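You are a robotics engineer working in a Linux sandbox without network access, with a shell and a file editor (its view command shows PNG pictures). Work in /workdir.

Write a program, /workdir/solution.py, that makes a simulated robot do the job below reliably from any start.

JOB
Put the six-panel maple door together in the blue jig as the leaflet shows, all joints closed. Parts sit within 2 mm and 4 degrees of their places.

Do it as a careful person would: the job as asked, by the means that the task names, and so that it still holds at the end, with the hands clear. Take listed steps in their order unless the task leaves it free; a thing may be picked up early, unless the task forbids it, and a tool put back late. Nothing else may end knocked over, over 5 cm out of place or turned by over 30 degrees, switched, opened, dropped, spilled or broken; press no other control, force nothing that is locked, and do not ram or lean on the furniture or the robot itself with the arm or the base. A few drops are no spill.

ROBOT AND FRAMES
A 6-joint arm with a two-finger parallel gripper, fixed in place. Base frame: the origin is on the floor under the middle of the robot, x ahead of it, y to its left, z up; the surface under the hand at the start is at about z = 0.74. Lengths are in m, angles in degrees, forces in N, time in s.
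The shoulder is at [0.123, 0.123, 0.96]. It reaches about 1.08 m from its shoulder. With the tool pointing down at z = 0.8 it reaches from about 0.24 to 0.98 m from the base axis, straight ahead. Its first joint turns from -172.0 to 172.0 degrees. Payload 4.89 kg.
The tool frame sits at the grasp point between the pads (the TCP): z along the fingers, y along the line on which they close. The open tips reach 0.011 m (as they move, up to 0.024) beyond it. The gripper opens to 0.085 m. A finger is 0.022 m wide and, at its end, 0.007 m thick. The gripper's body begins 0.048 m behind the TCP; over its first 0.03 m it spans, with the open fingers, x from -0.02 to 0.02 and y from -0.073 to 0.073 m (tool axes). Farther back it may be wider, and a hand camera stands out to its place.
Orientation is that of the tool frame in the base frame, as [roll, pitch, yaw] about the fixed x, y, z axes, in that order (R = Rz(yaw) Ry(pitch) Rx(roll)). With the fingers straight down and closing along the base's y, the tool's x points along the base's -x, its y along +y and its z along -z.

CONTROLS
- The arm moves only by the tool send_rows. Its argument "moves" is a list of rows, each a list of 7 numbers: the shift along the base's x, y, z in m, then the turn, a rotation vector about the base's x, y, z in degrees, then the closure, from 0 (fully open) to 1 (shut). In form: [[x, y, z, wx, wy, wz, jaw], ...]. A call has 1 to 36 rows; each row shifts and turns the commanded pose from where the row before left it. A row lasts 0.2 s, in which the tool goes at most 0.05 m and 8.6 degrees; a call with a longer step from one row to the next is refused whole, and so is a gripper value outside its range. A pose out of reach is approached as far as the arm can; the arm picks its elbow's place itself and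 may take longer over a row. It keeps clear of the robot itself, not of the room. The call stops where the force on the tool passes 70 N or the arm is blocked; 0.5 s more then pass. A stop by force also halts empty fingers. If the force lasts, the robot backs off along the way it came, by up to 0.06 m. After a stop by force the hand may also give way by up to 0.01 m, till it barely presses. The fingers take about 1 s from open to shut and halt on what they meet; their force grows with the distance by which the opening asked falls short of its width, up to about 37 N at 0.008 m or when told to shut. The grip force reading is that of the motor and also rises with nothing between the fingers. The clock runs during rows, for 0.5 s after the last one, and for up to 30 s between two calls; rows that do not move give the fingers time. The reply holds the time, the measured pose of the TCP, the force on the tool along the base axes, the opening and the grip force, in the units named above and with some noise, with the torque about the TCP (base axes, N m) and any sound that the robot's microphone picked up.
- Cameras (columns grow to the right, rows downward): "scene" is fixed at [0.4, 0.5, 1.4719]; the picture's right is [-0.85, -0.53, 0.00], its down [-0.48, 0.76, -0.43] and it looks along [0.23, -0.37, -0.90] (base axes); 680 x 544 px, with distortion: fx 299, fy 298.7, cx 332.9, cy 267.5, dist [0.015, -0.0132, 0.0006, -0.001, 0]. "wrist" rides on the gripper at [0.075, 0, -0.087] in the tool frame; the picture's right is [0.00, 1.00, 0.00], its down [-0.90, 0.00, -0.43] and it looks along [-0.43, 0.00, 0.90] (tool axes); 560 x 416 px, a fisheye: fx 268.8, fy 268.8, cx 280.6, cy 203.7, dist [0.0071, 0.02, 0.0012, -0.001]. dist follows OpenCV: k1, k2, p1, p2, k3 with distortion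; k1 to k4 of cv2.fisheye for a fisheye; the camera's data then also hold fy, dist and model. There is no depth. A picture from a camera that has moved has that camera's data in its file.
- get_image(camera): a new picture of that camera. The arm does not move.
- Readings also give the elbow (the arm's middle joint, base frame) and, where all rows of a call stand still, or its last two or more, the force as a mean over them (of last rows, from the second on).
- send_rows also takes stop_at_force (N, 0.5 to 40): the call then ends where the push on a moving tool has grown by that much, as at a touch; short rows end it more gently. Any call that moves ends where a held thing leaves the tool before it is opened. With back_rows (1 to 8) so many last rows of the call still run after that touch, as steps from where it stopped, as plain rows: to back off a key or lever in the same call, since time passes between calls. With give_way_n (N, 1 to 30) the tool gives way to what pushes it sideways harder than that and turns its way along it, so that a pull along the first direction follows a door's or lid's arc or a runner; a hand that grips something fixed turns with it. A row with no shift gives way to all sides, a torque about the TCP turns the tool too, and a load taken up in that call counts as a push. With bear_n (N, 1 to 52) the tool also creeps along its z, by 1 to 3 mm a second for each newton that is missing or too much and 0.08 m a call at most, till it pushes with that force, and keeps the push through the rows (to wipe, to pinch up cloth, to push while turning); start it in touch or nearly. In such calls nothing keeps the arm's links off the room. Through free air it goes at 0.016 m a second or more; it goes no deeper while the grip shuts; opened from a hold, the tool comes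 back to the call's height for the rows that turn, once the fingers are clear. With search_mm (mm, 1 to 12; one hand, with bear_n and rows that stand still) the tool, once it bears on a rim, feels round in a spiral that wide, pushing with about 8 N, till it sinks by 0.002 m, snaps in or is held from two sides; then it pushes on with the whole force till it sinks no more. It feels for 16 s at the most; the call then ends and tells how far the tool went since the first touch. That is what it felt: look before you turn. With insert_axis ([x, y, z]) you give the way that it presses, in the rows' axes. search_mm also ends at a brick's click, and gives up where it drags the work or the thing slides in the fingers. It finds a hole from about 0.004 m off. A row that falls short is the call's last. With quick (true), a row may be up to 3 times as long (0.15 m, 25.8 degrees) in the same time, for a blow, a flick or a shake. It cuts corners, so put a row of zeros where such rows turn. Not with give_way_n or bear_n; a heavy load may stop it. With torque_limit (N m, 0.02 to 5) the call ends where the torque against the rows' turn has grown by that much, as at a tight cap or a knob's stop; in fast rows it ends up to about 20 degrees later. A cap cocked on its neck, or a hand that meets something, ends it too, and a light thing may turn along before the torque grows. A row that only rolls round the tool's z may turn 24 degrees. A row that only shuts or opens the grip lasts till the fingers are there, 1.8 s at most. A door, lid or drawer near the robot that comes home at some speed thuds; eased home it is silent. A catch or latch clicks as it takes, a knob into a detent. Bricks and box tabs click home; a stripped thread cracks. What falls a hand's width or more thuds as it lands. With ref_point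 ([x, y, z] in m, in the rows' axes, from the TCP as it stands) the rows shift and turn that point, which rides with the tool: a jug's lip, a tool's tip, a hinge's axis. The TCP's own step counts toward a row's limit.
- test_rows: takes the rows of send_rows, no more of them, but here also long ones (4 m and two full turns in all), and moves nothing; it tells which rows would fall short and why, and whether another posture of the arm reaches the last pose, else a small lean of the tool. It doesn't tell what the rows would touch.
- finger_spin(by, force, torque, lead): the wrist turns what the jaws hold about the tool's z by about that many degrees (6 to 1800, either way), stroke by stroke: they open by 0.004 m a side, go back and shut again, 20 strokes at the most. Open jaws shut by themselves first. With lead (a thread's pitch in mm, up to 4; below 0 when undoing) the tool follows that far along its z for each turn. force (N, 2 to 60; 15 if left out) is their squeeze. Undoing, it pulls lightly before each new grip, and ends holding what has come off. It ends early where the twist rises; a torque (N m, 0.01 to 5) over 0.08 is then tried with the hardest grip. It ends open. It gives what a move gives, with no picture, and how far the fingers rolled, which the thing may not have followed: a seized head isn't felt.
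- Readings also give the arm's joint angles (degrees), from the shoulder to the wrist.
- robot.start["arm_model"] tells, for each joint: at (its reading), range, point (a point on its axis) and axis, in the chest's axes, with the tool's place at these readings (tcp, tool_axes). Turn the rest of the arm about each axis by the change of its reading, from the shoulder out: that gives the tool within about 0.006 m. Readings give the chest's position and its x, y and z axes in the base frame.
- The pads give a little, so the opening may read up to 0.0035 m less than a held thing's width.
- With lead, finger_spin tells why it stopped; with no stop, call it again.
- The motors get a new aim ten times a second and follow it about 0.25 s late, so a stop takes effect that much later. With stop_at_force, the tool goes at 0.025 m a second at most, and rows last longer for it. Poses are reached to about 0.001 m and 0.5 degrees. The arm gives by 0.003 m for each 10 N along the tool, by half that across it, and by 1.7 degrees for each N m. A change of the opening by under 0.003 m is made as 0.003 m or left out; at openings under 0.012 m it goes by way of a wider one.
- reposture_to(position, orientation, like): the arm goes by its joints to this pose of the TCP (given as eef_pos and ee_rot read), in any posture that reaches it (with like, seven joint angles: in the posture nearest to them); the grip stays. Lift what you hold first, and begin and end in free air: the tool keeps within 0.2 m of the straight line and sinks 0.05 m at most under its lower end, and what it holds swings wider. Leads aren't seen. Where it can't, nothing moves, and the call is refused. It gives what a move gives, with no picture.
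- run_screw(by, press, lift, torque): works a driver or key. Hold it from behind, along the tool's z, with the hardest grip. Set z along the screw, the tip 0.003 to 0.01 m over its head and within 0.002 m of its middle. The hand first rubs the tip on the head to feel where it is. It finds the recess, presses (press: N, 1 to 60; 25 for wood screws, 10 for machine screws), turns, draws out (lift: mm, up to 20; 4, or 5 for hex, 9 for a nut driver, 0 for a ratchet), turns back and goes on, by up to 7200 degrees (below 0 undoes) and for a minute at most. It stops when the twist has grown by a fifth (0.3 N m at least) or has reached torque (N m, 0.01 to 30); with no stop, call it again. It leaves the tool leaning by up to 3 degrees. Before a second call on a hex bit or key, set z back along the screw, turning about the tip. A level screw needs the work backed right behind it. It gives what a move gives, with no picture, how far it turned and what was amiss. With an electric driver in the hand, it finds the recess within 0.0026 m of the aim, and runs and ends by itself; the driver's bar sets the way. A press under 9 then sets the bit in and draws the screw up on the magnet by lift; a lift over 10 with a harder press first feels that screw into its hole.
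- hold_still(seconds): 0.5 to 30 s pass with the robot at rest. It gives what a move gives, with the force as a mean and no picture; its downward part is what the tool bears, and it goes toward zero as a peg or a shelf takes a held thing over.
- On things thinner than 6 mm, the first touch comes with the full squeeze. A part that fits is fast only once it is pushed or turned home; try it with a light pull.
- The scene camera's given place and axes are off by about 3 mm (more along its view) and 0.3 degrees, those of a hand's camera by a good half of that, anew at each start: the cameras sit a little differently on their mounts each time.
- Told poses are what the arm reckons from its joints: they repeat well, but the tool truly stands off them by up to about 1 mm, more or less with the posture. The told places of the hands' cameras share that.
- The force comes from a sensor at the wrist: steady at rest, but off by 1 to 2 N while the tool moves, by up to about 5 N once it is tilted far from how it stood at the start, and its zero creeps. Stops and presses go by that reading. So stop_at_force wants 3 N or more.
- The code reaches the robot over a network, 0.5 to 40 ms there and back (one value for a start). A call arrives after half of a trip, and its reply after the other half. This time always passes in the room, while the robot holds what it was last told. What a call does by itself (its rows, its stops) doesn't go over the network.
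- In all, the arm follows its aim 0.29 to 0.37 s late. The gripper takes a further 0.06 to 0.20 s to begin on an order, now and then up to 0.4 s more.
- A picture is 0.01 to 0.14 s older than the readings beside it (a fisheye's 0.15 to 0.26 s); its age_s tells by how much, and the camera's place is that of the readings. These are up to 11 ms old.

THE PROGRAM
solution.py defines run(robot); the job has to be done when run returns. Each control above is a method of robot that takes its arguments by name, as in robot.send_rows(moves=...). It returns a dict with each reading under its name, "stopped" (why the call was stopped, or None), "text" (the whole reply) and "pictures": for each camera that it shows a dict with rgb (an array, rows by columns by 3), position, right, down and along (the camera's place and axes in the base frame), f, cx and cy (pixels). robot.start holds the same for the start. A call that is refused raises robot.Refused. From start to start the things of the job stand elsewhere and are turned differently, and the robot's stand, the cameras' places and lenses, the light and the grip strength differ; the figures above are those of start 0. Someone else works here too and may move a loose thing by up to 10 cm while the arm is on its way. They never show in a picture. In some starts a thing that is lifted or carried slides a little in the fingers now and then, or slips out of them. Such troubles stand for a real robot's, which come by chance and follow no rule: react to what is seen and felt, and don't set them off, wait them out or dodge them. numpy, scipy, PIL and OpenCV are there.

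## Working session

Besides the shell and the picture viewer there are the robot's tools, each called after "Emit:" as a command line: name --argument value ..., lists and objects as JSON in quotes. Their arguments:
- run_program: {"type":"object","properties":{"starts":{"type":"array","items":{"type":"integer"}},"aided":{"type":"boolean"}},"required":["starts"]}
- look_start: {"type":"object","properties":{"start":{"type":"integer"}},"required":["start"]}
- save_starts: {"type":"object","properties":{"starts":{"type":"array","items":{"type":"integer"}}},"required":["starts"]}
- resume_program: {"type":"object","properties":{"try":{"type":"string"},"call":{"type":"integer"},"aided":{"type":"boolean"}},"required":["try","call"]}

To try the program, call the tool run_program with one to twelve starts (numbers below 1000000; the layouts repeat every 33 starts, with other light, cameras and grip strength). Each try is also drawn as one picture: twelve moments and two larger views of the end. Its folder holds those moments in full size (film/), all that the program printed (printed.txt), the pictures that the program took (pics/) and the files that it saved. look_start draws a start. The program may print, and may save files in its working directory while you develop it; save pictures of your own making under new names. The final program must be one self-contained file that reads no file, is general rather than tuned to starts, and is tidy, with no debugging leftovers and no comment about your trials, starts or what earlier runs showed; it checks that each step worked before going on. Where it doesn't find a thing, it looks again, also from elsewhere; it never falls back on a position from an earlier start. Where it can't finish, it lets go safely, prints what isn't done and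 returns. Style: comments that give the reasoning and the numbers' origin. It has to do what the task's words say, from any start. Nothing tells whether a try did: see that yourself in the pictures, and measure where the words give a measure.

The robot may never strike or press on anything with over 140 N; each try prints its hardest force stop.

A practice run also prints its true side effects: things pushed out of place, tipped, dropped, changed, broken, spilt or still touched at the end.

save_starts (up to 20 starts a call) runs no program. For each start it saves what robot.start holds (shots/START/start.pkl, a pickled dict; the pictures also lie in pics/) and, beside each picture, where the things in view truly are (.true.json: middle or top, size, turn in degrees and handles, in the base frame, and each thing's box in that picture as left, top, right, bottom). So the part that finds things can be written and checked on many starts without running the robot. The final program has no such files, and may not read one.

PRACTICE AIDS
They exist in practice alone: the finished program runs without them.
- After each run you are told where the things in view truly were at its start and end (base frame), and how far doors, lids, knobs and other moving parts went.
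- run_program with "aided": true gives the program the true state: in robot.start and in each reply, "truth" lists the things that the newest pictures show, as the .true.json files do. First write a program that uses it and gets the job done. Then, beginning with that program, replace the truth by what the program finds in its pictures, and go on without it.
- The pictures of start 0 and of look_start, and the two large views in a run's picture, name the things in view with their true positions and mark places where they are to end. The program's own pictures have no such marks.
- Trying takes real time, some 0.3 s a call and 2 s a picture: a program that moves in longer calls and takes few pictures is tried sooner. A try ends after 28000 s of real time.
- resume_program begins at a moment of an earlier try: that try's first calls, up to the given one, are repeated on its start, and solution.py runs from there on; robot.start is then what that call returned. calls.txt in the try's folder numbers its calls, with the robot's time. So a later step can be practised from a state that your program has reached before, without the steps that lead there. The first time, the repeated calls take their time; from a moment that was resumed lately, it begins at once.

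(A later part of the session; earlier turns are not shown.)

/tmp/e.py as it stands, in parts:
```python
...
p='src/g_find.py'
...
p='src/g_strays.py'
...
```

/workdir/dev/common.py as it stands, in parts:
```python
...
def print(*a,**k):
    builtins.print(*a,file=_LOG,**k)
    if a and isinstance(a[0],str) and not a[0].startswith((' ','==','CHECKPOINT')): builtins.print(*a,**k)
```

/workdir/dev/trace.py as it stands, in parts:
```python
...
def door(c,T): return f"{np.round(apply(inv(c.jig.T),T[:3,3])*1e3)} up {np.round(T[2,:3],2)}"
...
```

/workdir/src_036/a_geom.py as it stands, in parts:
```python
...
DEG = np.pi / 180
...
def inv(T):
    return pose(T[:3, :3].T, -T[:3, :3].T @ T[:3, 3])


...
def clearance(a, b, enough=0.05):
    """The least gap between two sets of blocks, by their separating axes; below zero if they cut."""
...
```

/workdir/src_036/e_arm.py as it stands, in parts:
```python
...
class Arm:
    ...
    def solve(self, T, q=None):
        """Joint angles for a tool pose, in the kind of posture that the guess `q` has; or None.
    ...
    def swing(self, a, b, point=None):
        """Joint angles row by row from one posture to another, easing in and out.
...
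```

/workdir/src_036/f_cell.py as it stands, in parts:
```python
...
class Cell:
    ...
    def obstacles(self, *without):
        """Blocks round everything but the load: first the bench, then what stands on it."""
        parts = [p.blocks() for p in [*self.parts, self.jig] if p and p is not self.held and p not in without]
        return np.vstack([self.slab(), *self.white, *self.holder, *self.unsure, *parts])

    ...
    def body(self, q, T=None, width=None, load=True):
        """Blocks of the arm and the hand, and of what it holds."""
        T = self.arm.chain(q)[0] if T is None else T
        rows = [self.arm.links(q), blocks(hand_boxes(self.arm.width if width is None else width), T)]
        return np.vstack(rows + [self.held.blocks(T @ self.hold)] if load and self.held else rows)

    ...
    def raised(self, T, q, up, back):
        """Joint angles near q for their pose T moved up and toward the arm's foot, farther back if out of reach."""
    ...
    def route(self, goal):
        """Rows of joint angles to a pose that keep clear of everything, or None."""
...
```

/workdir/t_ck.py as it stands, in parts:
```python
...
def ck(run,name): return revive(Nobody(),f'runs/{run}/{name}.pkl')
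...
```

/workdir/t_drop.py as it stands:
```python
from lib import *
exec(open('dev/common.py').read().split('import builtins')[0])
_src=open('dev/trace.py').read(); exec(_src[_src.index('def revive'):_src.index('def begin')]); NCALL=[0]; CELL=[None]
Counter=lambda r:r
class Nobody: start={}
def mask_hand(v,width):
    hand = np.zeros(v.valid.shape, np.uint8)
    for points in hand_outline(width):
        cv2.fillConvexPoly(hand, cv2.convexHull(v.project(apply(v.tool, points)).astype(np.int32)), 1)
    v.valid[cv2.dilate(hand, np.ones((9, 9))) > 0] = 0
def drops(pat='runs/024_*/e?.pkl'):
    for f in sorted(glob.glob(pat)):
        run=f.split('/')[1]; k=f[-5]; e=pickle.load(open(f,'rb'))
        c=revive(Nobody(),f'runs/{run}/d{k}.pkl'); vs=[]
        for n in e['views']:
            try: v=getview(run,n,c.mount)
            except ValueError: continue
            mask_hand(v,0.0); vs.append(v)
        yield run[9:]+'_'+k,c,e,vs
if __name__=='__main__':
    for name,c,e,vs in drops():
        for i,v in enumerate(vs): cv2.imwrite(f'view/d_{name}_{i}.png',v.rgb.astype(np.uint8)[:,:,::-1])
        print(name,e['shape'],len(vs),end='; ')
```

```bash
cd /workdir && cat src/e_arm.py src/g_strays.py; cat t_ck.py; cat t_sh4.py
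```

```text
# ---------------------------------------------------------------- the arm

OPEN = 0.0853
# The wrist camera in the tool frame, as the robot's description gives it.
CAMERA = pose(np.array([[0, 1, 0], [-0.9028, 0, -0.43], [-0.43, 0, 0.9028]]).T, (0.075, 0, -0.087))


class Trouble(Exception):
    """A step did not work; the text says why."""


class Arm:
    """The robot's moves and readings, with a model of its joints to plan them."""

    def __init__(self, robot):
        self.robot = robot
        start, model = robot.start, robot.start["arm_model"]
        chest = shift(*start["chest position"])
        self.joints = [i for i, axis in enumerate(model["axis"]) if any(axis)]
        self.axes = unit(np.array(model["axis"])[self.joints])
        self.points = apply(chest, np.array(model["point"])[self.joints])
        self.home = np.array(model["at"])[self.joints] * DEG
        self.limits = np.array(model["range"])[self.joints] * DEG
        self.home_tool = chest @ pose(Rotation.from_matrix(np.array(model["tool_axes"]).T).as_matrix(), model["tcp"])
        self.cross = np.cross(np.eye(3), self.axes[:, None])
        self.jaw = 0.0
        self.least_width = 0.0      # an opening under this means that the load is gone
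        self.read(start)
        self.aim = self.T           # the pose that the rows so far add up to

    def read(self, reply):
        self.T = pose(Rotation.from_euler("xyz", reply["ee_rot"], degrees=True).as_matrix(), reply["eef_pos"])
        self.q = np.array(reply["joint angles"])[self.joints] * DEG
        self.force = np.array(reply.get("mean force") or reply["ft_force"])
        self.torque = np.array(reply["torque"])
        self.width, self.stopped = reply["gripper_width"], reply["stopped"]

    def chain(self, q):
        """The tool's pose, and each joint's point and axis, at the joint angles q."""
        angle = (q - self.home)[:, None, None]
        turns = np.eye(3) + np.sin(angle) * self.cross + (1 - np.cos(angle)) * self.cross @ self.cross
        R, t, points, axes = np.eye(3), np.zeros(3), [], []
        for step, point, axis in zip(turns, self.points, self.axes):
            points.append(R @ point + t)
            axes.append(R @ axis)
            R = R @ step
            t = points[-1] - R @ point
        return pose(R, t) @ self.home_tool, np.array(points), np.array(axes)

    def solve(self, T, q=None):
        """Joint angles for a tool pose, in the kind of posture that the guess `q` has; or None.

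        With one pad above the other, the usual posture would hang the wrist down to the bench, so
        the wrist is then turned over.
        """
        if q is None:
            q = self.home.copy()
            q[0] += (heading(T[:3, 3] - self.points[0]) - heading(self.home_tool[:3, 3] - self.points[0])) * DEG
            if abs(T[2, 1]) > 0.8:
                q[3:5] -= np.pi / 2, np.pi
            x = self.chain(q)[0][:3, :3].T @ T[:3, :3]
            q[5] += np.arctan2(x[1, 0] - x[0, 1], x[0, 0] + x[1, 1])
        side = np.sign(q[4])
        for _ in range(25):
            tool, points, axes = self.chain(q)
            error = np.r_[T[:3, 3] - tool[:3, 3], Rotation.from_matrix(T[:3, :3] @ tool[:3, :3].T).as_rotvec()]
            if np.abs(error).max() < 2e-5:
                q = np.r_[q[:5], (q[5] + np.pi) % (2 * np.pi) - np.pi]
                # Stay off the stops, off the straight elbow and off the wrist's dead point.
                return q if self.leeway(q) > 2 * DEG and q[2] > 14 * DEG and side * np.sin(q[4]) > 0.25 else None
            J = np.c_[np.cross(axes, tool[:3, 3] - points), axes].T
            step = np.linalg.solve(J.T @ J + 1e-5 * np.eye(6), J.T @ error)
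            q = q + step * min(1, 0.4 / np.abs(step).max())
            q[2] = max(q[2], 5 * DEG)
        return None

    def leeway(self, q):
        """The least angle between a joint and its stops."""
        return min((q - self.limits[:, 0]).min(), (self.limits[:, 1] - q).min())

    def links(self, q):
        """Blocks round the forearm and its round end, 120 mm thick, and the wrist's three housings."""
        tool, points, axes = self.chain(q)
        end = points[3] + 0.009 * unit(points[3] - points[2])
        wrist = tool[:3, 3] - 0.242 * tool[:3, 2]       # where the last two axes meet
        rows = []
        for a, b, across, past, half in ((points[2], end, axes[3], 0, 0.06),
                                         (end, end + MM * axes[3], Z, 0.06, 0.06),
                                         (points[3], points[4], axes[4], 0.05, 0.046),
                                         (points[4], wrist, axes[3], 0.057, 0.046),
                                         (wrist, wrist + 0.03 * tool[:3, 2], axes[4], 0.05, 0.046)):
            along, length = unit(b - a), np.linalg.norm(b - a)
            across = unit(np.cross(along, across))
            rows.append(np.r_[(a + b) / 2, length / 2 + past, half, half, along, across, np.cross(along, across)])
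        return np.array(rows)

    def call(self, rows, **options):
        """Sends up to 36 rows. False if the robot stopped the move."""
        try:
            self.read(self.robot.send_rows(moves=rows, **options))
        except self.robot.Refused as refusal:
            self.aim = self.T
            raise Trouble(f"a move was refused: {refusal}") from refusal
        slipped = self.least_width and (self.width < self.least_width or "left the tool" in (self.stopped or ""))
        if slipped or self.stopped:
            self.aim = self.T
        if slipped:
            raise Trouble("the part has slipped out of the fingers")
        return not self.stopped

    def send(self, poses, still=0, **options):
        """One row to each pose, then rows at rest. False if the robot stopped the move."""
        rows = []
        for T in [*poses, *[poses[-1] if poses else self.aim] * still]:
            twist = Rotation.from_matrix(T[:3, :3] @ self.aim[:3, :3].T).as_rotvec(degrees=True)
            rows.append([float(v) for v in (*(T[:3, 3] - self.aim[:3, 3]), *twist, self.jaw)])
            self.aim = T
        return all(self.call(rows[first:first + 36], **options) for first in range(0, len(rows), 36))

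    def follow(self, postures):
        """Goes through some joint angles and comes to rest. False if the robot stopped the move.

        The robot picks the joint angles itself, so they are checked just past the wrist's dead point.
        """
        poses = [self.chain(q)[0] for q in postures]
        past = next((i for i, q in enumerate(postures) if np.sin(q[4]) * np.sign(self.q[4]) < -0.24), 0)
        if past:
            if not self.send(poses[:past + 1], still=2):
                return False
            if np.abs(self.q - postures[past]).max() > 20 * DEG:
                raise Trouble("the wrist has not turned over")
        return self.send(poses[past:], still=2)

    def steps(self, start, goal, step):
        """Poses along the straight way, at most `step` apart (turns: as if on a lever of 0.15 m)."""
        way, angle = apart(start, goal)
        count = int(max(way / step, angle / min(6.0, step * 400)) + 0.999) or 1
        return [between(start, goal, (i + 1) / count) for i in range(count)]

    def line(self, goal, step=0.03, **options):
        return self.send(self.steps(self.aim, goal, step), **options)

    def settle(self):
        """In free air, takes out what the robot's running sum of the rows has drifted from ours."""
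        way, angle = apart(self.T, self.aim)
        # Poses are reached on a grid of about 1 mm and half a degree; less than that is no drift.
        if way > 0.95 * MM or angle > 0.5:
            goal, self.aim = self.aim, self.T
            self.line(goal, still=2)

    def swing(self, a, b, point=None):
        """Joint angles row by row from one posture to another, easing in and out.

        The first three joints keep a `point` of the tool frame as near to the straight way as they can.
        """
        def posture(share):
            q = a + (b - a) * share
            for _ in range(0 if point is None else 4):
                tool, points, axes = self.chain(q)
                at, moves = apply(tool, point), np.eye(6, 3)
                moves[3] = -axes[:3] @ axes[3]      # the fourth joint undoes their tilt of the hand
                J = np.cross(axes, at - points).T @ moves
                error = apply(start + share * way, point) - at
                q = q + moves @ np.linalg.solve(J.T @ J + 1e-3 * np.eye(3), J.T @ error)
                q -= moves[:, 2] * min(q[2] - 14 * DEG, 0)
            return q
        start, way = self.chain(a)[0], self.chain(b)[0] - self.chain(a)[0]
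        rough = [self.chain(posture(share))[0] for share in np.linspace(0, 1, 7)]
        length, angle = np.max([apart(A, B) for A, B in zip(rough, rough[1:])], 0) * 6
        # The easing's peak speed is 1.5 times the mean; a row may go 50 mm and 8.6 degrees.
        count = int(1.5 * max(length / 0.044, angle / 7.6)) + 1
        return (posture(s * s * (3 - 2 * s)) for s in np.arange(1, count + 1) / count)

    def grip(self, opening):
        self.jaw, self.least_width = float(np.clip(1 - opening / OPEN, 0, 1)), 0.0
        self.send([], still=1)


class Scout(Bench):
    """Keeps track of the parts, and finds those that have been moved or have fallen, however they lie."""

    def survey(self):
        self.parts, self.white, self.holder = [], [], []
        self.find_jig()
        views = list(self.tour())
        self.detect(views)
        self.fence(views)

    def review(self, view):
        """Refines the loose parts that a picture shows well, and forgets those that aren't there."""
        for part in [p for p in self.parts if not p.fitted]:
            whole = len(Outline(view, part.shape, part.T).uv)
            shown = len(Outline(view, part.shape, part.T, self.others(part), within=0.48).uv)
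            if shown > max(40, 0.7 * whole) and self.confirm(part, view) is False:
                self.parts.remove(part)

    def laid_down(self, shape, T):
        """The pose squarely on the bench that is nearest to a given one."""
        axis = np.abs(T[2, :3]).argmax()
        up = T[:3, axis] * np.sign(T[2, axis])
        tilt = turn(unit(np.cross(up, Z)), np.arccos(min(up[2], 1)) / DEG)
        return pose((tilt @ T)[:3, :3], (*T[:2, 3], self.bench + shape.half[axis]))

    def locate(self, views, points, guesses=()):
        """The missing part that accounts for the stray wood among some points, or None.

        `guesses` are shapes with poses that are likely enough to be tried in any case.
        """
        if len(views) < 2:
            return None
        rng, backdrops = self.rng, [Backdrop(view, self) for view in views]
        solids = np.vstack([self.slab(), *[blocks(p.shape.boxes, p.T) for p in [*self.parts, self.jig]]])

        def judged(shape, T):
            """The pose refined on the edges, with its merit."""
            for _ in range(2):
                fit = Fit(views, shape, T, spread(3, 3, 3, 4, 3, 3), self.others(None), sides=True, reach=4.0)
                T = fit.T
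            cover = sum(backdrop.cover(shape, T[None, :3, :3], T[None, :3, 3])[0] for backdrop in backdrops)
            # It can't cut into things, and it is unlikely to float.
            possible = fit.count > 60 and cover > 0 and clearance(blocks(shape.boxes, T), solids) > -3 * MM
            floats = clearance(blocks(shape.hull, T), np.vstack([solids, *self.holder])) > 4 * MM
            return possible * np.sqrt(abs(cover)) * (fit.score - 0.2 - 0.15 * floats), fit.score, shape, T
        found = [judged(shape, T) for shape, T in guesses]
        for shape in [rest.shape for rest in RESTS if rest.shape.kind in self.missing()]:
            evidence = np.array([backdrop.evidence(shape, points) for backdrop in backdrops])
            seeds = points[np.argsort(-np.minimum(evidence, 3 * evidence).sum(0))[:1000]]
            starts = []
            for T in silhouette_poses(backdrops, shape, seeds, self.bench, rng):
                # Blur makes wood look larger than it is, and so nearer.
                for start in (T, lifted(T, -4 * MM), self.laid_down(shape, T)):
                    if all(shape.offset(start, other) > 2 * MM for other in starts):
                        starts.append(start)
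            found += [judged(shape, T) for T in starts]
        best = max(found, key=lambda option: option[0])
        # Outlines say least about the roll round a part's length and the place along it: try others.
        for size in np.geomspace(1, 0.3, 60):
            _, _, shape, T = best
            T = T @ turn(shape.length, rng.normal() * 30 * size)
            T = T @ shift(*rng.normal(size=3) * (shape.half / 12 + 3 * MM) * size)
            best = max(best, judged(shape, T), key=lambda option: option[0])
        merit, score, shape, T = best
        if merit <= 0 or score < 0.45 or self.outside(T[:3, 3]) > 0.03:
            return None
        part = self.as_resting(shape, T)
        self.note_grooves(part, views)
        return part

    def as_resting(self, shape, T):
        """The part for a measured pose, set square if it stands on the bench or in the holder."""
        square = self.laid_down(shape, T)
        slotted = lifted(square, IN_HOLDER.middle - PANEL.half[2])
        if shape is PANEL and abs(T[2, 2]) > 0.9 and shape.offset(slotted, T) < 2.5 * MM and any(
                clearance(blocks(shape.hull, T), share) < 0.03 for share in self.holder):
            part = Part(shape, slotted)
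            self.note_holder(part)
            return part
        level = shape.offset(square, T) < 2.5 * MM
        return Part(shape, square if level else T, level, strayed=True)

    def circle(self, target, distance, slants=(35, 25, 45, 15, 55)):
        """Up to four pictures of a point, from sides that are well apart and from which nothing hides it."""
        def hidden(choice):
            eye = (facing(target, *choice) @ CAMERA)[:3, 3]
            return any(shape.hides(T, eye, target[None])[0] for shape, T in self.others(None))
        toward, taken = heading(self.arm.points[0] - target), []
        sides = 0, 60, 120, -60, -120, 180, 90, -90, 30, -30, 150, -150
        # At the limit of the arm's reach, sides that are closer together and longer ways have to do.
        for (count, least, longer), turned in itertools.product(((4, 45, (0, 0.08)), (3, 20, (0, 0.08, 0.16))), sides):
            if len(taken) < count and all(abs((turned - other + 180) % 360 - 180) > least for other in taken):
                choices = [(distance + more, slant, toward + turned) for slant in slants for more in longer]
                view = self.look_at(target, itertools.filterfalse(hidden, choices))
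                if view:
                    taken.append(turned)
                    yield view

    def hunt(self, view, tried):
        """Takes a closer look at the stray wood in a picture. `tried` holds the places looked at in vain."""
        while self.missing():
            blobs = [blob for blob in Backdrop(view, self).blobs(2e-4)      # a tenth of a muntin's top
                     if all(np.linalg.norm(blob.mean(0) - place) > 0.04 for place in tried)]
            if not blobs:
                return
            middle = blobs[0].mean(0)
            target = middle + unit(view.eye - middle) * 0.025
            views = [view, *self.circle(target, 0.36 if "stile" in self.missing() else 0.26)]
            for close in views[1:]:
                self.review(close)
            spots = self.rng.choice(blobs[0], 20000)
            part = self.locate(views, spots + unit(view.eye - spots) * self.rng.uniform(0, 0.4, (len(spots), 1)) ** 2)
            if part:
                self.parts.append(part)
            else:
                tried.append(middle)

    def examine(self, middle, guesses=(), views=()):
        """Looks closely for a missing part round a point, whether or not it stands out there."""
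        views = [*views, *self.circle(middle, 0.36 if "stile" in self.missing() else 0.26)]
        part = self.locate(views, middle + self.rng.uniform(-0.08, 0.08, (20000, 3)), guesses)
        if part:
            self.parts.append(part)

    def search_door(self):
        """If a part went missing over the door, gives the door a wide berth and looks whether it is on it."""
        lost, standing = self.lost, [self.jig, *(p for p in self.parts if p.fitted)]
        x, y, z = apply(inv(self.jig.T), lost.T[:3, 3])
        if abs(x) > 0.3 or abs(y) > 0.08 or z < 0.07:
            return
        top = max(apply(p.T, p.shape.points)[:, 2].max() for p in standing) - self.bench
        self.unsure = [blocks([(-0.28, 0.28), (-0.05, 0.05), (0, max(top + 0.12, 0.25))], self.jig.T)]
        self.withdraw()
        views = list(self.circle(apply(self.jig.T, (x, 0, top + 0.01)), 0.3, (50, 40, 30)))
        half = lost.shape.half.max() + 0.03
        points = apply(self.jig.T, self.rng.uniform((x - half, -0.03, 0.04), (x + half, 0.03, z + 0.05), (20000, 3)))
        # It may well have dropped straight into a groove.
        guesses = [(lost.shape, lifted(lost.T, -fall)) for fall in np.arange(0, z - 0.03, 0.005)]
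        part = self.locate(views, points, guesses)
        if part:        # now the hand may come nearer, to make sure
            self.unsure = [part.blocks()]
            self.examine(part.T[:3, 3], [(part.shape, part.T)], views)

    def search_bench(self):
        """Looks where a part last was, then on the whole bench, then behind the door and close before it."""
        first = [self.overlook(np.r_[self.lost.T[:2, 3], self.bench], 0.34)] if self.lost else []
        behind = (view for x in (-0.15, 0.15) for view in self.circle(apply(self.jig.T, (x, -0.07, 0.02)), 0.34))
        tried, views = [], []
        for view in filter(None, itertools.chain(first, self.tour(0.07), behind)):
            self.review(view)
            if len(self.parts) < sum(NEEDED.values()) - 2:      # too many to tell apart by their outlines
                self.detect([view])
            self.hunt(view, tried)
            if not self.missing():
                return
            views.append(view)
        self.detect(views)      # where its colour is washed out, a part may still show by its edges
        for x in (0, -0.145, 0.145):        # against the door, wood doesn't stand out
            if self.missing():
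                self.examine(apply(self.jig.T, (x, 0.03, 0.06)), [(self.lost.shape, self.lost.T)] if self.lost else [])

    def search(self):
        """Looks for any parts that are missing."""
        if self.lost and self.lost.shape.kind not in self.missing():
            self.lost = None
        try:
            if self.lost:
                self.search_door()
            if self.missing():
                self.search_bench()
        finally:
            self.unsure = []
from t_drop import *
from t_stray import wire,S
def ck(run,name): return revive(Nobody(),f'runs/{run}/{name}.pkl')
def door(c,T): return f"{np.round(apply(inv(c.jig.T),T[:3,3])*1e3)} up {np.round(T[2,:3],2)}"
def corners(b): return b[:3]+np.array(list(itertools.product((-1,1),repeat=3)))*b[3:6]@b[6:].reshape(3,3)
def wblocks(im,v,bs,col):
    for b in bs:
        cs=corners(b); sg=np.array(list(itertools.product((-1,1),repeat=3)))
        for i,j in itertools.combinations(range(8),2):
            if (sg[i]!=sg[j]).sum()==1:
                uv=v.project(np.linspace(cs[i],cs[j],12)); cv2.polylines(im,[np.round(uv*16).astype(np.int32)],False,col,1,cv2.LINE_AA,4)
def lviews(run,n):
    vs,spots,tr=pickle.load(open(f'runs/{run}/v{n:03d}.pkl','rb')); out=[]
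    for d,rgb in vs:
        v=object.__new__(View); v.__dict__.update(d); v.rgb=rgb.astype(np.float32); v.smooth=cv2.GaussianBlur(v.rgb,(0,0),0.6); out.append(v)
    return out,spots,tr
def bgr(v): return np.clip(v.rgb[:,:,::-1]*1.15,0,255).astype(np.uint8).copy()
from t_ck import *
def case(run,n):
    ms=sorted(int(os.path.basename(f)[1:-4]) for f in glob.glob(f'runs/{run}/l*.pkl')); m=min(x for x in ms if x>n)
    c=ck(run,f'l{m:03d}'); p=c.lost; c.parts.append(p); c.unsure=[]; c.shoved=0
    slot=[s for s in itertools.chain(*c.steps) if not s.part and s.shape.kind==p.shape.kind][0]
    return c,p,slot
if __name__=='__main__':
  for a in sys.argv[1:]:
    run,n=a.split(':'); run=glob.glob(f'runs/{run[:3]}_start{run[4:]}')[0][5:]
    c,p,slot=case(run,int(n)); t=time.process_time(); r=c.plan_shove(p,slot); D=inv(c.jig.T)
    print(a,p.shape.kind,door(c,p.T),'->',r and (np.round(apply(D@r[0],(0,0,finger_tip(0)))*1e3),'z',np.round((D@r[0])[:3,2],2),'way',np.round(D[:3,:3]@r[1]*1e3),r[2]),f'{time.process_time()-t:.0f}s',flush=True)
```

```bash
cd /workdir && for s in 231 232 237; do echo "=== $s"; grep -n -B14 -A4 "no free way" runs/036_start$s/trace.txt | cut -c1-220 | tail -42; done; cat dev/trace.py | head -80; cat t_route.py | head -40
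```

```text
=== 231
711-   [401] TRUTH [["maple stile", [0.74, 0.15, 0.774], -90.0, 0], ["maple stile", [0.52, 0.194, 0.762], -92.0, 180], ["end rail", [0.74, 0.368, 0.877], -90.0, 180], ["middle rail", [0.74, 0.223, 0.877], 90.0, 0], ["mid
712-   [403] TRUTH [["maple stile", [0.74, 0.15, 0.774], -90.0, 0], ["maple stile", [0.52, 0.194, 0.762], -92.0, 180], ["end rail", [0.74, 0.368, 0.877], -90.0, 180], ["middle rail", [0.74, 0.223, 0.877], 90.0, 0], ["mid
713-   [405] TRUTH [["maple stile", [0.74, 0.15, 0.774], -90.0, 0], ["maple stile", [0.52, 0.194, 0.762], -92.0, 180], ["end rail", [0.74, 0.368, 0.877], -90.0, 180], ["middle rail", [0.74, 0.223, 0.877], 90.0, 0], ["mid
714-   [407] TRUTH [["maple stile", [0.74, 0.15, 0.774], -90.0, 0], ["maple stile", [0.52, 0.194, 0.762], -92.0, 180], ["end rail", [0.74, 0.368, 0.877], -90.0, 180], ["middle rail", [0.74, 0.223, 0.877], 90.0, 0], ["mid
715-   [410] TRUTH [["maple stile", [0.74, 0.15, 0.774], -90.0, 0], ["maple stile", [0.52, 0.194, 0.762], -92.0, 180], ["end rail", [0.74, 0.368, 0.877], -90.0, 180], ["middle rail", [0.74, 0.223, 0.877], 90.0, 0], ["mid
716-CHECKPOINT l410 call 410 clock 1034.0
717-  [410] LOCATE ['panel'] 5 views at [-268.  -69.   48.] -> panel [-287.  -78.    9.] up [ 0.    0.99 -0.16]  err [0.8 1.2 0.4] tilt 99 17s
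718-  [410] >move_over panel [-287.  -78.    9.] up [ 0.    0.99 -0.16]
719-  [410] <move_over False 0s
720-  [410] >shove panel [-287.  -78.    9.] up [ 0.    0.99 -0.16]
721-  [410] >plan_shove lower panel
722-  [410] <plan_shove ('[-286.  -80.   38.] up [-0.34  0.   -0.94]', array([-73., -18.,   0.]), True) 4s
723-   [411] shove<prepare<put_in err [-0.6 -0.1 -0.3] F [-0.6 -0.8 -0.2] Tq [ 0.1  -0.08  0.04] w 0.0  
724-   [412] withdraw<travel<shove<prepare err [-0.6 -0.1 -0.3] F [-0.7 -0.8 -0.8] Tq [ 0.09 -0.03  0.02] w 0.0  
725:no free way for the arm; trying again
726-  [412] >move_over panel [-287.  -78.    9.] up [ 0.    0.99 -0.16]
727-  [412] <move_over False 0s
728-  [412] >shove panel [-287.  -78.    9.] up [ 0.    0.99 -0.16]
729-  [412] >plan_shove lower panel
730-  [412] <plan_shove ('[-286.  -80.   38.] up [-0.34  0.   -0.94]', array([-73., -18.,   0.]), True) 4s
731-   [413] shove<prepare<put_in err [-0.6 -0.2 -0.4] F [-0.6 -0.7 -0.8] Tq [ 0.09 -0.02  0.01] w 0.0  
732-   [414] withdraw<travel<shove<prepare err [-0.5  0.1 -0.3] F [-0.7 -0.6 -0.6] Tq [ 0.06 -0.05  0.02] w 0.0  
733:no free way for the arm; trying again
734-  [414] >move_over panel [-287.  -78.    9.] up [ 0.    0.99 -0.16]
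735-  [414] <move_over False 0s
736-  [414] >shove panel [-287.  -78.    9.] up [ 0.    0.99 -0.16]
737-  [414] >plan_shove lower panel
738-  [414] <plan_shove ('[-286.  -80.   38.] up [-0.34  0.   -0.94]', array([-65., -37.,  -0.]), True) 5s
739-   [415] shove<prepare<put_in err [-0.5  0.  -0.4] F [-0.6 -0.6 -0.7] Tq [ 0.08 -0.07  0.03] w 0.0  
740-   [416] withdraw<travel<shove<prepare err [-0.4  0.  -0.3] F [-0.6 -0.8 -0.6] Tq [ 0.1  -0.04  0.02] w 0.0  
741:no free way for the arm; trying again
742-  [416] >move_over panel [-287.  -78.    9.] up [ 0.    0.99 -0.16]
743-  [416] <move_over False 0s
744-  [416] >shove panel [-287.  -78.    9.] up [ 0.    0.99 -0.16]
745-  [416] >plan_shove lower panel
=== 232
584-   [272] TRUTH [["maple stile", [0.79, 0.15, 0.774], 90.0, 0], ["maple stile", [0.556, 0.14, 0.762], -88.0, 180], ["end rail", [0.79, 0.368, 0.877], -90.0, 180], ["middle rail", [0.791, 0.223, 0.877], 90.0, 0], ["mid
585-   [274] TRUTH [["maple stile", [0.79, 0.15, 0.774], 90.0, 0], ["maple stile", [0.556, 0.14, 0.762], -88.0, 180], ["end rail", [0.79, 0.368, 0.877], -90.0, 180], ["middle rail", [0.791, 0.223, 0.877], 90.0, 0], ["mid
586-CHECKPOINT l274 call 274 clock 573.0
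587-  [274] LOCATE ['panel'] 3 views at [  1.   0. 194.] -> panel [76. 19. 52.] up [0.03 0.   1.  ]  err [ 1.7  0.5 -1.6] tilt 0 16s
588-   [277] TRUTH [["maple stile", [0.79, 0.15, 0.774], 90.0, 0], ["maple stile", [0.556, 0.14, 0.762], -88.0, 180], ["end rail", [0.79, 0.368, 0.877], -90.0, 180], ["middle rail", [0.791, 0.223, 0.877], 90.0, 0], ["mid
589-   [279] TRUTH [["maple stile", [0.79, 0.15, 0.774], 90.0, 0], ["maple stile", [0.556, 0.14, 0.762], -88.0, 180], ["end rail", [0.79, 0.368, 0.877], -90.0, 180], ["middle rail", [0.791, 0.223, 0.877], 90.0, 0], ["mid
590-   [281] TRUTH [["maple stile", [0.79, 0.15, 0.774], 90.0, 0], ["maple stile", [0.556, 0.14, 0.762], -88.0, 180], ["end rail", [0.79, 0.368, 0.877], -90.0, 180], ["middle rail", [0.791, 0.223, 0.877], 90.0, 0], ["mid
591-   [283] TRUTH [["maple stile", [0.79, 0.15, 0.774], 90.0, 0], ["maple stile", [0.556, 0.14, 0.762], -88.0, 180], ["end rail", [0.79, 0.368, 0.877], -90.0, 180], ["middle rail", [0.791, 0.223, 0.877], 90.0, 0], ["mid
592-CHECKPOINT l283 call 283 clock 611.9
593-  [283] LOCATE ['panel'] 7 views at [76. 19. 51.] -> panel [76. 20. 52.] up [ 0.   -0.01  1.  ]  err [ 1.2  0.1 -1.2] tilt 0 26s
594-  [283] >move_over panel [76. 20. 52.] up [ 0.   -0.01  1.  ]
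595-  [283] >pick panel [76. 20. 52.] up [ 0.   -0.01  1.  ] cost 4.8 open 38 tool z [-0.22 -0.16 -0.96] y [-0.01  0.99 -0.16]
596-   [284] pick<pick8<pick10 err [ 0.  -0.1 -0.1] F [-0.3  0.7 -0. ] Tq [-0.13 -0.05 -0.01] w 38.0  
597-   [285] withdraw<travel<pick<pick8 err [-0.1 -0.2 -0.1] F [-0.5  0.4 -0.2] Tq [-0.04 -0.04 -0.04] w 38.0  
598:no free way for the arm; trying again
599-  [285] >move_over panel [76. 20. 52.] up [ 0.   -0.01  1.  ]
600-  [285] >pick panel [76. 20. 52.] up [ 0.   -0.01  1.  ] cost 4.8 open 38 tool z [-0.22 -0.16 -0.96] y [-0.01  0.99 -0.16]
601-   [286] pick<pick8<pick10 err [-0.1 -0.2 -0.1] F [-0.3  0.4 -0.1] Tq [-0.07 -0.01 -0.03] w 38.0  
602-   [287] withdraw<travel<pick<pick8 err [-0.1  0.4 -0.6] F [-0.2  0.8 -0.7] Tq [-0.08  0.01  0.  ] w 38.0  
603:no free way for the arm; trying again
604-  [287] >move_over panel [76. 20. 52.] up [ 0.   -0.01  1.  ]
605-  [287] >pick panel [76. 20. 52.] up [ 0.   -0.01  1.  ] cost 4.8 open 38 tool z [-0.22 -0.16 -0.96] y [-0.01  0.99 -0.16]
606-   [288] pick<pick8<pick10 err [-0.1  0.4 -0.5] F [ 0.1  0.6 -0.1] Tq [-0.1   0.02  0.  ] w 38.0  
607-   [289] withdraw<travel<pick<pick8 err [-0.1  0.1 -0.1] F [-0.5  0.7 -0.1] Tq [-0.08 -0.04 -0.01] w 38.0  
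608:no free way for the arm; trying again
609-  [289] >shove panel [76. 20. 52.] up [ 0.   -0.01  1.  ]
610-  [289] >plan_shove lower panel
611-  [289] <plan_shove ('[ 25.  23. 120.] up [-0.57  0.   -0.82]', array([-0., 50.,  0.]), True) 79s
612-   [290] shove<prepare<put_in err [-0.1  0.1 -0.2] F [-0.4  0.5 -0.2] Tq [-0.01 -0.   -0.03] w 0.0  
=== 237
517-   [251] TRUTH [["maple stile", [0.69, 0.1, 0.774], 90.0, 0], ["maple stile", [0.445, 0.119, 0.762], -88.0, 180], ["end rail", [0.69, 0.317, 0.877], -90.0, 180], ["middle rail", [0.69, 0.172, 0.877], -90.0, 180], ["m
518-   [254] TRUTH [["maple stile", [0.69, 0.1, 0.774], 90.0, 0], ["maple stile", [0.445, 0.119, 0.762], -88.0, 180], ["end rail", [0.69, 0.317, 0.877], -90.0, 180], ["middle rail", [0.69, 0.172, 0.877], -90.0, 180], ["m
519-CHECKPOINT l254 call 254 clock 516.9
520-  [254] LOCATE ['panel'] 4 views at [  0.   0. 193.] -> panel [-77.  24.  52.] up [ 0. -0.  1.]  err [ 0.  -1.1 -2. ] tilt 0 21s
521-   [257] TRUTH [["maple stile", [0.69, 0.1, 0.774], 90.0, 0], ["maple stile", [0.445, 0.119, 0.762], -88.0, 180], ["end rail", [0.69, 0.317, 0.877], -90.0, 180], ["middle rail", [0.69, 0.172, 0.877], -90.0, 180], ["m
522-   [259] TRUTH [["maple stile", [0.69, 0.1, 0.774], 90.0, 0], ["maple stile", [0.445, 0.119, 0.762], -88.0, 180], ["end rail", [0.69, 0.317, 0.877], -90.0, 180], ["middle rail", [0.69, 0.172, 0.877], -90.0, 180], ["m
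523-   [261] TRUTH [["maple stile", [0.69, 0.1, 0.774], 90.0, 0], ["maple stile", [0.445, 0.119, 0.762], -88.0, 180], ["end rail", [0.69, 0.317, 0.877], -90.0, 180], ["middle rail", [0.69, 0.172, 0.877], -90.0, 180], ["m
524-   [265] TRUTH [["maple stile", [0.69, 0.1, 0.774], 90.0, 0], ["maple stile", [0.445, 0.119, 0.762], -88.0, 180], ["end rail", [0.69, 0.317, 0.877], -90.0, 180], ["middle rail", [0.69, 0.172, 0.877], -90.0, 180], ["m
525-CHECKPOINT l265 call 265 clock 564.8
526-  [265] LOCATE ['panel'] 8 views at [-77.  23.  51.] -> panel [-76.  24.  53.] up [ 0. -0.  1.]  err [-0.  -0.7 -1.2] tilt 0 29s
527-  [265] >move_over panel [-76.  24.  53.] up [ 0. -0.  1.]
528-  [265] >pick panel [-76.  24.  53.] up [ 0. -0.  1.] cost 5.2 open 38 tool z [-0.22 -0.17 -0.96] y [-0.02 -0.98  0.18]
529-   [266] pick<pick8<pick10 err [0.7 0.1 0.3] F [0.3 1.9 0.8] Tq [-0.19  0.02  0.07] w 38.1  
530-   [267] withdraw<travel<pick<pick8 err [-0.2  0.1  0. ] F [0.4 1.  0.7] Tq [-0.1   0.    0.05] w 38.1  
531:no free way for the arm; trying again
532-  [267] >move_over panel [-76.  24.  53.] up [ 0. -0.  1.]
533-  [267] >pick panel [-76.  24.  53.] up [ 0. -0.  1.] cost 5.2 open 38 tool z [-0.22 -0.17 -0.96] y [-0.02 -0.98  0.18]
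534-   [268] pick<pick8<pick10 err [-0.1  0.1 -0.1] F [0.3 1.  0.7] Tq [-0.08 -0.03  0.04] w 38.1  
535-   [269] withdraw<travel<pick<pick8 err [0.  0.2 0.1] F [0.3 0.7 0.7] Tq [-0.07 -0.01 -0.01] w 38.1  
536:no free way for the arm; trying again
537-  [269] >move_over panel [-76.  24.  53.] up [ 0. -0.  1.]
538-  [269] >pick panel [-76.  24.  53.] up [ 0. -0.  1.] cost 5.2 open 38 tool z [-0.22 -0.17 -0.96] y [-0.02 -0.98  0.18]
539-   [270] pick<pick8<pick10 err [0.  0.2 0. ] F [0.4 0.8 0.6] Tq [-0.05 -0.01 -0.03] w 38.1  
540-   [271] withdraw<travel<pick<pick8 err [-0.2  0.4  0.7] F [0.2 1.7 0.6] Tq [-0.2  -0.02  0.03] w 38.1  
541:no free way for the arm; trying again
542-  [271] >shove panel [-76.  24.  53.] up [ 0. -0.  1.]
543-  [271] >plan_shove lower panel
544-  [271] <plan_shove ('[-76.  43. 113.] up [-0.94  0.   -0.34]', array([ 1., 50., -0.]), True) 84s
545-   [272] shove<prepare<put_in err [-0.2  0.3  0.6] F [0.4 1.6 0.5] Tq [-0.2  -0.01  0.03] w 0.0  
_send=Arm.send; _look=Cell.look; _fit=Fit.__init__; _conf=Bench.confirm
CELL=[None]; LAST=[None]; NCALL=[0]; VERB=[1]
def who(k=2):
    import inspect as I
    names=[f.function for f in I.stack()[k:k+5]]
    return '<'.join(n for n in names if n not in ('line','send','run','<module>','grip','wrap','look_at','<genexpr>'))[:30]
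class Counter:
    def __init__(s,r): s.r=r; s.start=r.start; s.Refused=r.Refused
    def __getattr__(s,k):
        f=getattr(s.r,k)
        def g(**kw):
            NCALL[0]+=1; r=f(**kw); LAST[0]=r
            if k=='get_image' and 'truth' in r: print(f'   [{NCALL[0]}] TRUTH',json.dumps([[t['name'],t['centre'],t['yaw'],t['tilt']] for t in r['truth']]))
            if k=='reposture_to': print(f'   [{NCALL[0]}] REPOSTURE',np.round(kw['like'],1),r['joint angles'],r['clock'],r['stopped'])
            if k!='get_image' and r.get('stopped') and 'as was asked' not in r['stopped']: print(f'   [{NCALL[0]}] TEXT',r['text'][:700].replace('\n',' | '))
            return r
        return g
_read=Arm.read
def read(self,r): _read(self,r); self.reply=r
Arm.read=read
def send(self,poses,still=0,**o):
    goal=poses[-1] if poses else self.aim
    ok=_send(self,poses,still,**o); c=CELL[0]; w=who()
    if VERB[0] and (not w.startswith(('travel','settle','follow')) or not ok or VERB[0]>1):
        D=c.jig.T if c and c.jig else np.eye(4); s=''
        R=D[:3,:3].T
        if c and c.held is not None and c.jig: s=f' part {diff(D,self.T@c.hold)}' if abs((self.T@c.hold)[2,2])>2 else f' part {np.round(apply(inv(D),(self.T@c.hold)[:3,3])*1e3,1)}'
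        print(f'   [{NCALL[0]}] {w} err {np.round(R@(self.T[:3,3]-goal[:3,3])*1e3,1)}{s} F {np.round(R@self.force,1)} Tq {np.round(R@self.torque,2)} w {self.width*1e3:.1f} {self.stopped or ""}',self.reply.get('sound') or '')
    return ok
Arm.send=send
def fit(self,views,shape,T,prior,others=(),sides=False,reach=3.0,within=9.0,frame=None):
    _fit(self,views,shape,T,prior,others,sides,reach,within,frame); w=who()
    if VERB[0] and not any(k in w for k in ('detect','review','judged')):
        print(f'   [{NCALL[0]}] fit {w} {shape.name} {diff(T,self.T)} sup {self.support:.2f} n {self.count} sc {self.score:.2f}')
        if w.startswith('proud'): draw(views[0],f'z{NCALL[0]:03d}_{w.split("<")[0]}.png',[(shape,self.T,others,sides)])
Fit.__init__=fit
def checkpoint(c,name):
    r=c.arm.robot; c.arm.robot=None; rep=c.arm.reply; c.arm.reply=None
    class P(pickle.Pickler):
        def persistent_id(s,o):
            if isinstance(o,Shape): return ('shape',o.name)
            if isinstance(o,type) and o.__name__ in ('Part','Slot','Arm','Plan','Joiner'): return ('class',o.__name__)
    def enc(o,memo):
        if isinstance(o,Shape): return ('@shape',o.name)
        if isinstance(o,(Part,Slot,Arm,Plan,Cell)):
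            if id(o) in memo: return ('@ref',id(o))
            memo.add(id(o)); return ('@obj',id(o),type(o).__name__,{k:enc(v,memo) for k,v in o.__dict__.items()})
        if isinstance(o,list): return [enc(v,memo) for v in o]
        return o
    pickle.dump((NCALL[0],enc(c,set())),open(name+'.pkl','wb')); c.arm.robot=r; c.arm.reply=rep
    print('CHECKPOINT',name,'call',NCALL[0],'clock',rep['clock'])
def revive(robot,path):
    n,d=pickle.load(open(path,'rb')); NCALL[0]=n; memo={}
    S={s.name:s for s in globals().values() if isinstance(s,Shape)}
    def dec(o):
        if isinstance(o,tuple) and o and isinstance(o[0],str):
            if o[0]=='@shape': return S[o[1]]
            if o[0]=='@ref': return memo[o[1]]
            if o[0]=='@obj':
                x=memo[o[1]]=object.__new__(globals()[o[2]]); x.__dict__.update({k:dec(v) for k,v in o[3].items()}); return x
        if isinstance(o,list): return [dec(v) for v in o]
        return o
    c=dec(d)
    for a,b in zip(sum(c.steps,[]),sum(leaflet(),[])): a.__dict__.update({k:v for k,v in b.__dict__.items() if k not in ('part','attitude')}); a.__dict__.setdefault('attitude',None)
    c.__dict__.setdefault('unsure',[]); c.__dict__.setdefault('lost',None)
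    if len(c.ground)!=4: c.ground=apply(c.jig.T,[(-.67,-.435,0),(.67,-.435,0),(.67,.275,0),(-.67,.275,0)])[:,:2]
    c.arm.robot=Counter(robot); CELL[0]=c
    if 'eef_pos' in robot.start: c.arm.read(robot.start)
    return c
def begin(robot):
    c=Joiner(Counter(robot)); CELL[0]=c; return c

def look(self):
    v=_look(self); r=LAST[0]
    if 'truth' in r:
        for p in self.parts:
            ts=[t for t in r['truth'] if t['name'].split()[-1]==p.shape.kind]
            if p is self.held and ts:
                t=min(ts,key=lambda t:np.linalg.norm(np.array(t['centre'])-p.T[:3,3]))
                print(f'   [{NCALL[0]}] held truth-mine (door)',np.round(self.jig.T[:3,:3].T@(np.array(t['centre'])-p.T[:3,3])*1e3,1),t['yaw'],t['tilt'])
from t_drop import *
c=revive(Nobody(),'runs/024_start36/d0.pkl'); arm=c.arm
D=inv(c.jig.T)
for p in c.parts: print(p.shape.name,p.fitted,np.round(apply(D,p.T[:3,3])*1e3))
slots=sum(c.steps,[]); print([s.name for s in slots if not s.part])
slot=[s for s in slots if not s.part and s.shape is MUNTIN][0]
plan=c.prepare(slot); part=plan.part
print(plan.cost,np.round(apply(D,part.T[:3,3])*1e3))
c.held,c.hold=part,inv(plan.grip); arm.width=0.019
arm.T=lifted(part.T@plan.grip,0.11)
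goal=lifted(c.target(slot)@shift(0,0.0315)@plan.attitude,slot.catches[0]+ABOVE)@inv(c.hold)
a,b=arm.solve(arm.T),arm.solve(goal); print(a/DEG,b/DEG,c.room(arm.T),c.room(goal))
print(c.route(goal) is not None)
import pickle
e=pickle.load(open('runs/024_start36/e0.pkl','rb')); print(e['new'])
for k in c.keep_off: print(np.round(apply(D,k[0,:3])*1e3),np.round(k[0,3:6]*1e3))
for yaw in range(-175,-160,2):
  pass
for dq in (-3,-1,0,1,3):
    arm.T=lifted(part.T@plan.grip,0.11)@turn(Z,dq); print(dq,arm.solve(arm.T)/DEG, c.route(goal) is not None)
```

```bash
cd /workdir && cat py.sh && head -20 t_drop.py && cat > t_rt.py <<'EOF'
from t_ck import *
from t_sh4 import case
def dbg(c,goal):
    arm,things=c.arm,c.obstacles()
    first,last=c.raised(arm.T,arm.q,0,0),arm.solve(goal)
    print('first',np.round(first/DEG),'last',None if last is None else np.round(last/DEG), door(c,arm.T), door(c,goal), np.round((inv(c.jig.T)@goal)[:3,:3].T,2).tolist())
    print('gaps',clearance(c.body(first),things),clearance(c.body(last),things))
    for d in [(0.01,0),(0.02,0),(0.05,0),(0.1,0),(0.05,0.1),(0.17,0),(0.12,0.12),(0,0.1),(0,0.02),(0,0.05),(0.25,0.05)]:
        q=c.raised(goal,last,*d); print(d,[round(clearance(c.body(qq),things)*1e3,1) for qq in arm.swing(last,q)])
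    print('route',c.route(goal) is not None)
for run,n in (('036_start232',283),('036_start237',265)):
    c=ck(run,f'l{n}')
    print(run,len(c.parts),c.lost and door(c,c.lost.T),len(c.unsure))
    print([ (p.shape.kind,door(c,p.T)) for p in c.parts if p.strayed])
EOF
./py.sh t_rt.py; sed -n 80,200p dev/trace.py; cat dev/e5.py
```

```text
#!/bin/bash
cd /workdir; PYTHONPATH=/workdir:$PYTHONPATH python3 "$@"
from lib import *
exec(open('dev/common.py').read().split('import builtins')[0])
_src=open('dev/trace.py').read(); exec(_src[_src.index('def revive'):_src.index('def begin')]); NCALL=[0]; CELL=[None]
Counter=lambda r:r
class Nobody: start={}
def mask_hand(v,width):
    hand = np.zeros(v.valid.shape, np.uint8)
    for points in hand_outline(width):
        cv2.fillConvexPoly(hand, cv2.convexHull(v.project(apply(v.tool, points)).astype(np.int32)), 1)
    v.valid[cv2.dilate(hand, np.ones((9, 9))) > 0] = 0
def drops(pat='runs/024_*/e?.pkl'):
    for f in sorted(glob.glob(pat)):
        run=f.split('/')[1]; k=f[-5]; e=pickle.load(open(f,'rb'))
        c=revive(Nobody(),f'runs/{run}/d{k}.pkl'); vs=[]
        for n in e['views']:
            try: v=getview(run,n,c.mount)
            except ValueError: continue
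            mask_hand(v,0.0); vs.append(v)
        yield run[9:]+'_'+k,c,e,vs
if __name__=='__main__':
036_start232 14 [  1.  -0. 297.] up [ 0. -0.  1.] 1
[('muntin', '[-150.  125.   15.] up [0. 0. 1.]'), ('rail', '[218.   1. 137.] up [-0.  0.  1.]')]
036_start237 14 [ -0.   8. 297.] up [-0. -0.  1.] 1
[]
                print(f'   [{NCALL[0]}] held truth-mine (door)',np.round(self.jig.T[:3,:3].T@(np.array(t['centre'])-p.T[:3,3])*1e3,1),t['yaw'],t['tilt'])
        for t in r['truth']:
            ps=[p for p in self.parts if p.shape.kind==t['name'].split()[-1]]
            if ps and not self.missing():
                d=min((np.array(t['centre'])-p.T[:3,3] for p in ps),key=np.linalg.norm)
                if np.linalg.norm(d)>0.004: print(f'   [{NCALL[0]}] OFF',t['name'],t['centre'],t['yaw'],t['tilt'],np.round(d*1e3))
    return v
Cell.look=look

_ch=Handler.check_hold
def check_hold(self):
    old=self.hold; v=_ch(self); p=self.held; r=LAST[0]
    ts=[t for t in r.get('truth',[]) if t['name'].split()[-1]==p.shape.kind]
    t=min(ts,key=lambda t:np.linalg.norm(np.array(t['centre'])-p.T[:3,3])) if ts else None
    pickle.dump(dict(rgb=v.rgb.astype(np.uint8),view={k:x for k,x in v.__dict__.items() if k not in ('rgb','smooth')},hold=old,shape=p.shape.name,others=[(s.name,T) for s,T in self.others(p)],truth=t,jig=self.jig.T),open(f'h{NCALL[0]:03d}.pkl','wb'))
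    print(f'   [{NCALL[0]}] HOLD {p.shape.name} change',diff(old,self.hold),'after',np.round(self.jig.T[:3,:3].T@(np.array(t['centre'])-p.T[:3,3])*1e3,1) if t else '')
    draw(v,f'z{NCALL[0]:03d}_hold.png',[(p.shape,p.T,self.others(p),True)])
    return v
Handler.check_hold=check_hold

_loc=Scout.locate
def wire(im,v,shape,T,col):
    for box in shape.hull:
        cs=np.array(list(itertools.product(*box)))
        for i,j in itertools.combinations(range(8),2):
            if (cs[i]!=cs[j]).sum()==1:
                uv=v.project(apply(T,np.linspace(cs[i],cs[j],8))); cv2.polylines(im,[np.round(uv*16).astype(np.int32)],False,col,1,cv2.LINE_AA,4)
def door(c,T): return f"{np.round(apply(inv(c.jig.T),T[:3,3])*1e3)} up {np.round(T[2,:3],2)}"
def locate(self,views,spots,guesses=()):
    checkpoint(self,f'l{NCALL[0]:03d}')
    pickle.dump(([({k:x for k,x in v.__dict__.items() if k not in ('rgb','smooth')},v.rgb.astype(np.uint8)) for v in views],spots[:3000],LAST[0].get('truth')),open(f'v{NCALL[0]:03d}.pkl','wb'))
    t0=time.process_time(); p=_loc(self,views,spots,guesses); s=''
    ims=[np.clip(v.rgb[:,:,::-1]*1.15,0,255).astype(np.uint8).copy() for v in views]
    if p:
        ts=[t for t in LAST[0].get('truth',[]) if t['name'].split()[-1]==p.shape.kind]
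        if ts: t=min(ts,key=lambda t:np.linalg.norm(np.array(t['centre'])-p.T[:3,3])); s=f"err {np.round((p.T[:3,3]-t['centre'])*1e3,1)} tilt {t['tilt']}"
        for im,v in zip(ims,views): wire(im,v,p.shape,p.T,(0,255,0))
    while len(ims)<9: ims.append(np.zeros((416,560,3),np.uint8))
    cv2.imwrite(f'z{NCALL[0]:03d}_locate.png',np.vstack([np.hstack(ims[i:i+3]) for i in range(0,min(9,max(len(views),1)),3)]))
    print(f'  [{NCALL[0]}] LOCATE',self.missing(),len(views),'views at',np.round(apply(inv(self.jig.T),spots.mean(0))*1e3),'->',p and f"{p.shape.kind} {door(self,p.T)} {'level' if p.level else ''} {s}",f'{time.process_time()-t0:.0f}s')
    return p
Scout.locate=locate
def logged(cls,name,text,after=None):
    f=getattr(cls,name)
    def wrap(self,*a,**k):
        t0=time.process_time(); print(f'  [{NCALL[0]}] >{name}',text(self,*a,**k)); r=f(self,*a,**k)
        if after: print(f'  [{NCALL[0]}] <{name}',after(self,r),f'{time.process_time()-t0:.0f}s')
        return r
    setattr(cls,name,wrap)
logged(Handler,'pick',lambda c,p:f"{p.part.shape.name} {door(c,p.part.T)} cost {p.cost:.1f} open {p.opening*1e3:.0f} tool z {np.round((inv(c.jig.T)@p.part.T@p.grip)[:3,2],2)} y {np.round((inv(c.jig.T)@p.part.T@p.grip)[:3,1],2)}")
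logged(Handler,'set_down',lambda c,T:door(c,T))
logged(Handler,'move_over',lambda c,p,*a:f"{p.shape.name} {door(c,p.T)}",lambda c,r:r)
logged(Handler,"shove",lambda c,p,s:f"{p.shape.name} {door(c,p.T)}")
logged(Planner,"plan_shove",lambda c,p,s:s.name,lambda c,r:r and (door(c,r[0]),np.round(c.jig.T[:3,:3].T@r[1]*1e3),r[2]))
logged(Cell,'forget',lambda c,p:p.shape.name) if hasattr(Cell,'forget') else logged(Bench,'forget',lambda c,p:f'{p.shape.name} {door(c,p.T)}')
logged(Joiner,'proud',lambda c,s:s.name,lambda c,r:r if r is None else np.round(r*1e3,1))
logged(Joiner,'press',lambda c,s,e:s.name,lambda c,r:round(r*1e3,1))
logged(Joiner,'deepest',lambda c,s,g:'',lambda c,r:round(r*1e3,1))
logged(Joiner,'regrip',lambda c,p:'')
logged(Scout,'search_door',lambda c:np.round(apply(inv(c.jig.T),c.lost.T[:3,3])*1e3))
def go_on(c):
    for i,slot in enumerate(s for step in c.steps for s in step):
        if slot.part: continue
        checkpoint(c,f'c{i}'); print('==',i,slot.name); STEP[0]=i
        if i==1: c.keep_at(c.fetch_muntins)
        c.keep_at(c.put_in,slot)
    c.stand_down()
    print('DONE')
STEP=[0]
def guarded(f):
    try: f()
    except Exception as e:
        import traceback; traceback.print_exc(file=_LOG); print('FAILED',repr(e),'at call',NCALL[0])
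        if isinstance(e,Trouble): CELL[0].stand_down()
def run(robot):
    def f():
        c=begin(robot); c.survey(); print('   missing',c.missing(),'mount',diff(np.eye(4),c.mount),show(c.jig.T))
        go_on(c)
    guarded(f)
```

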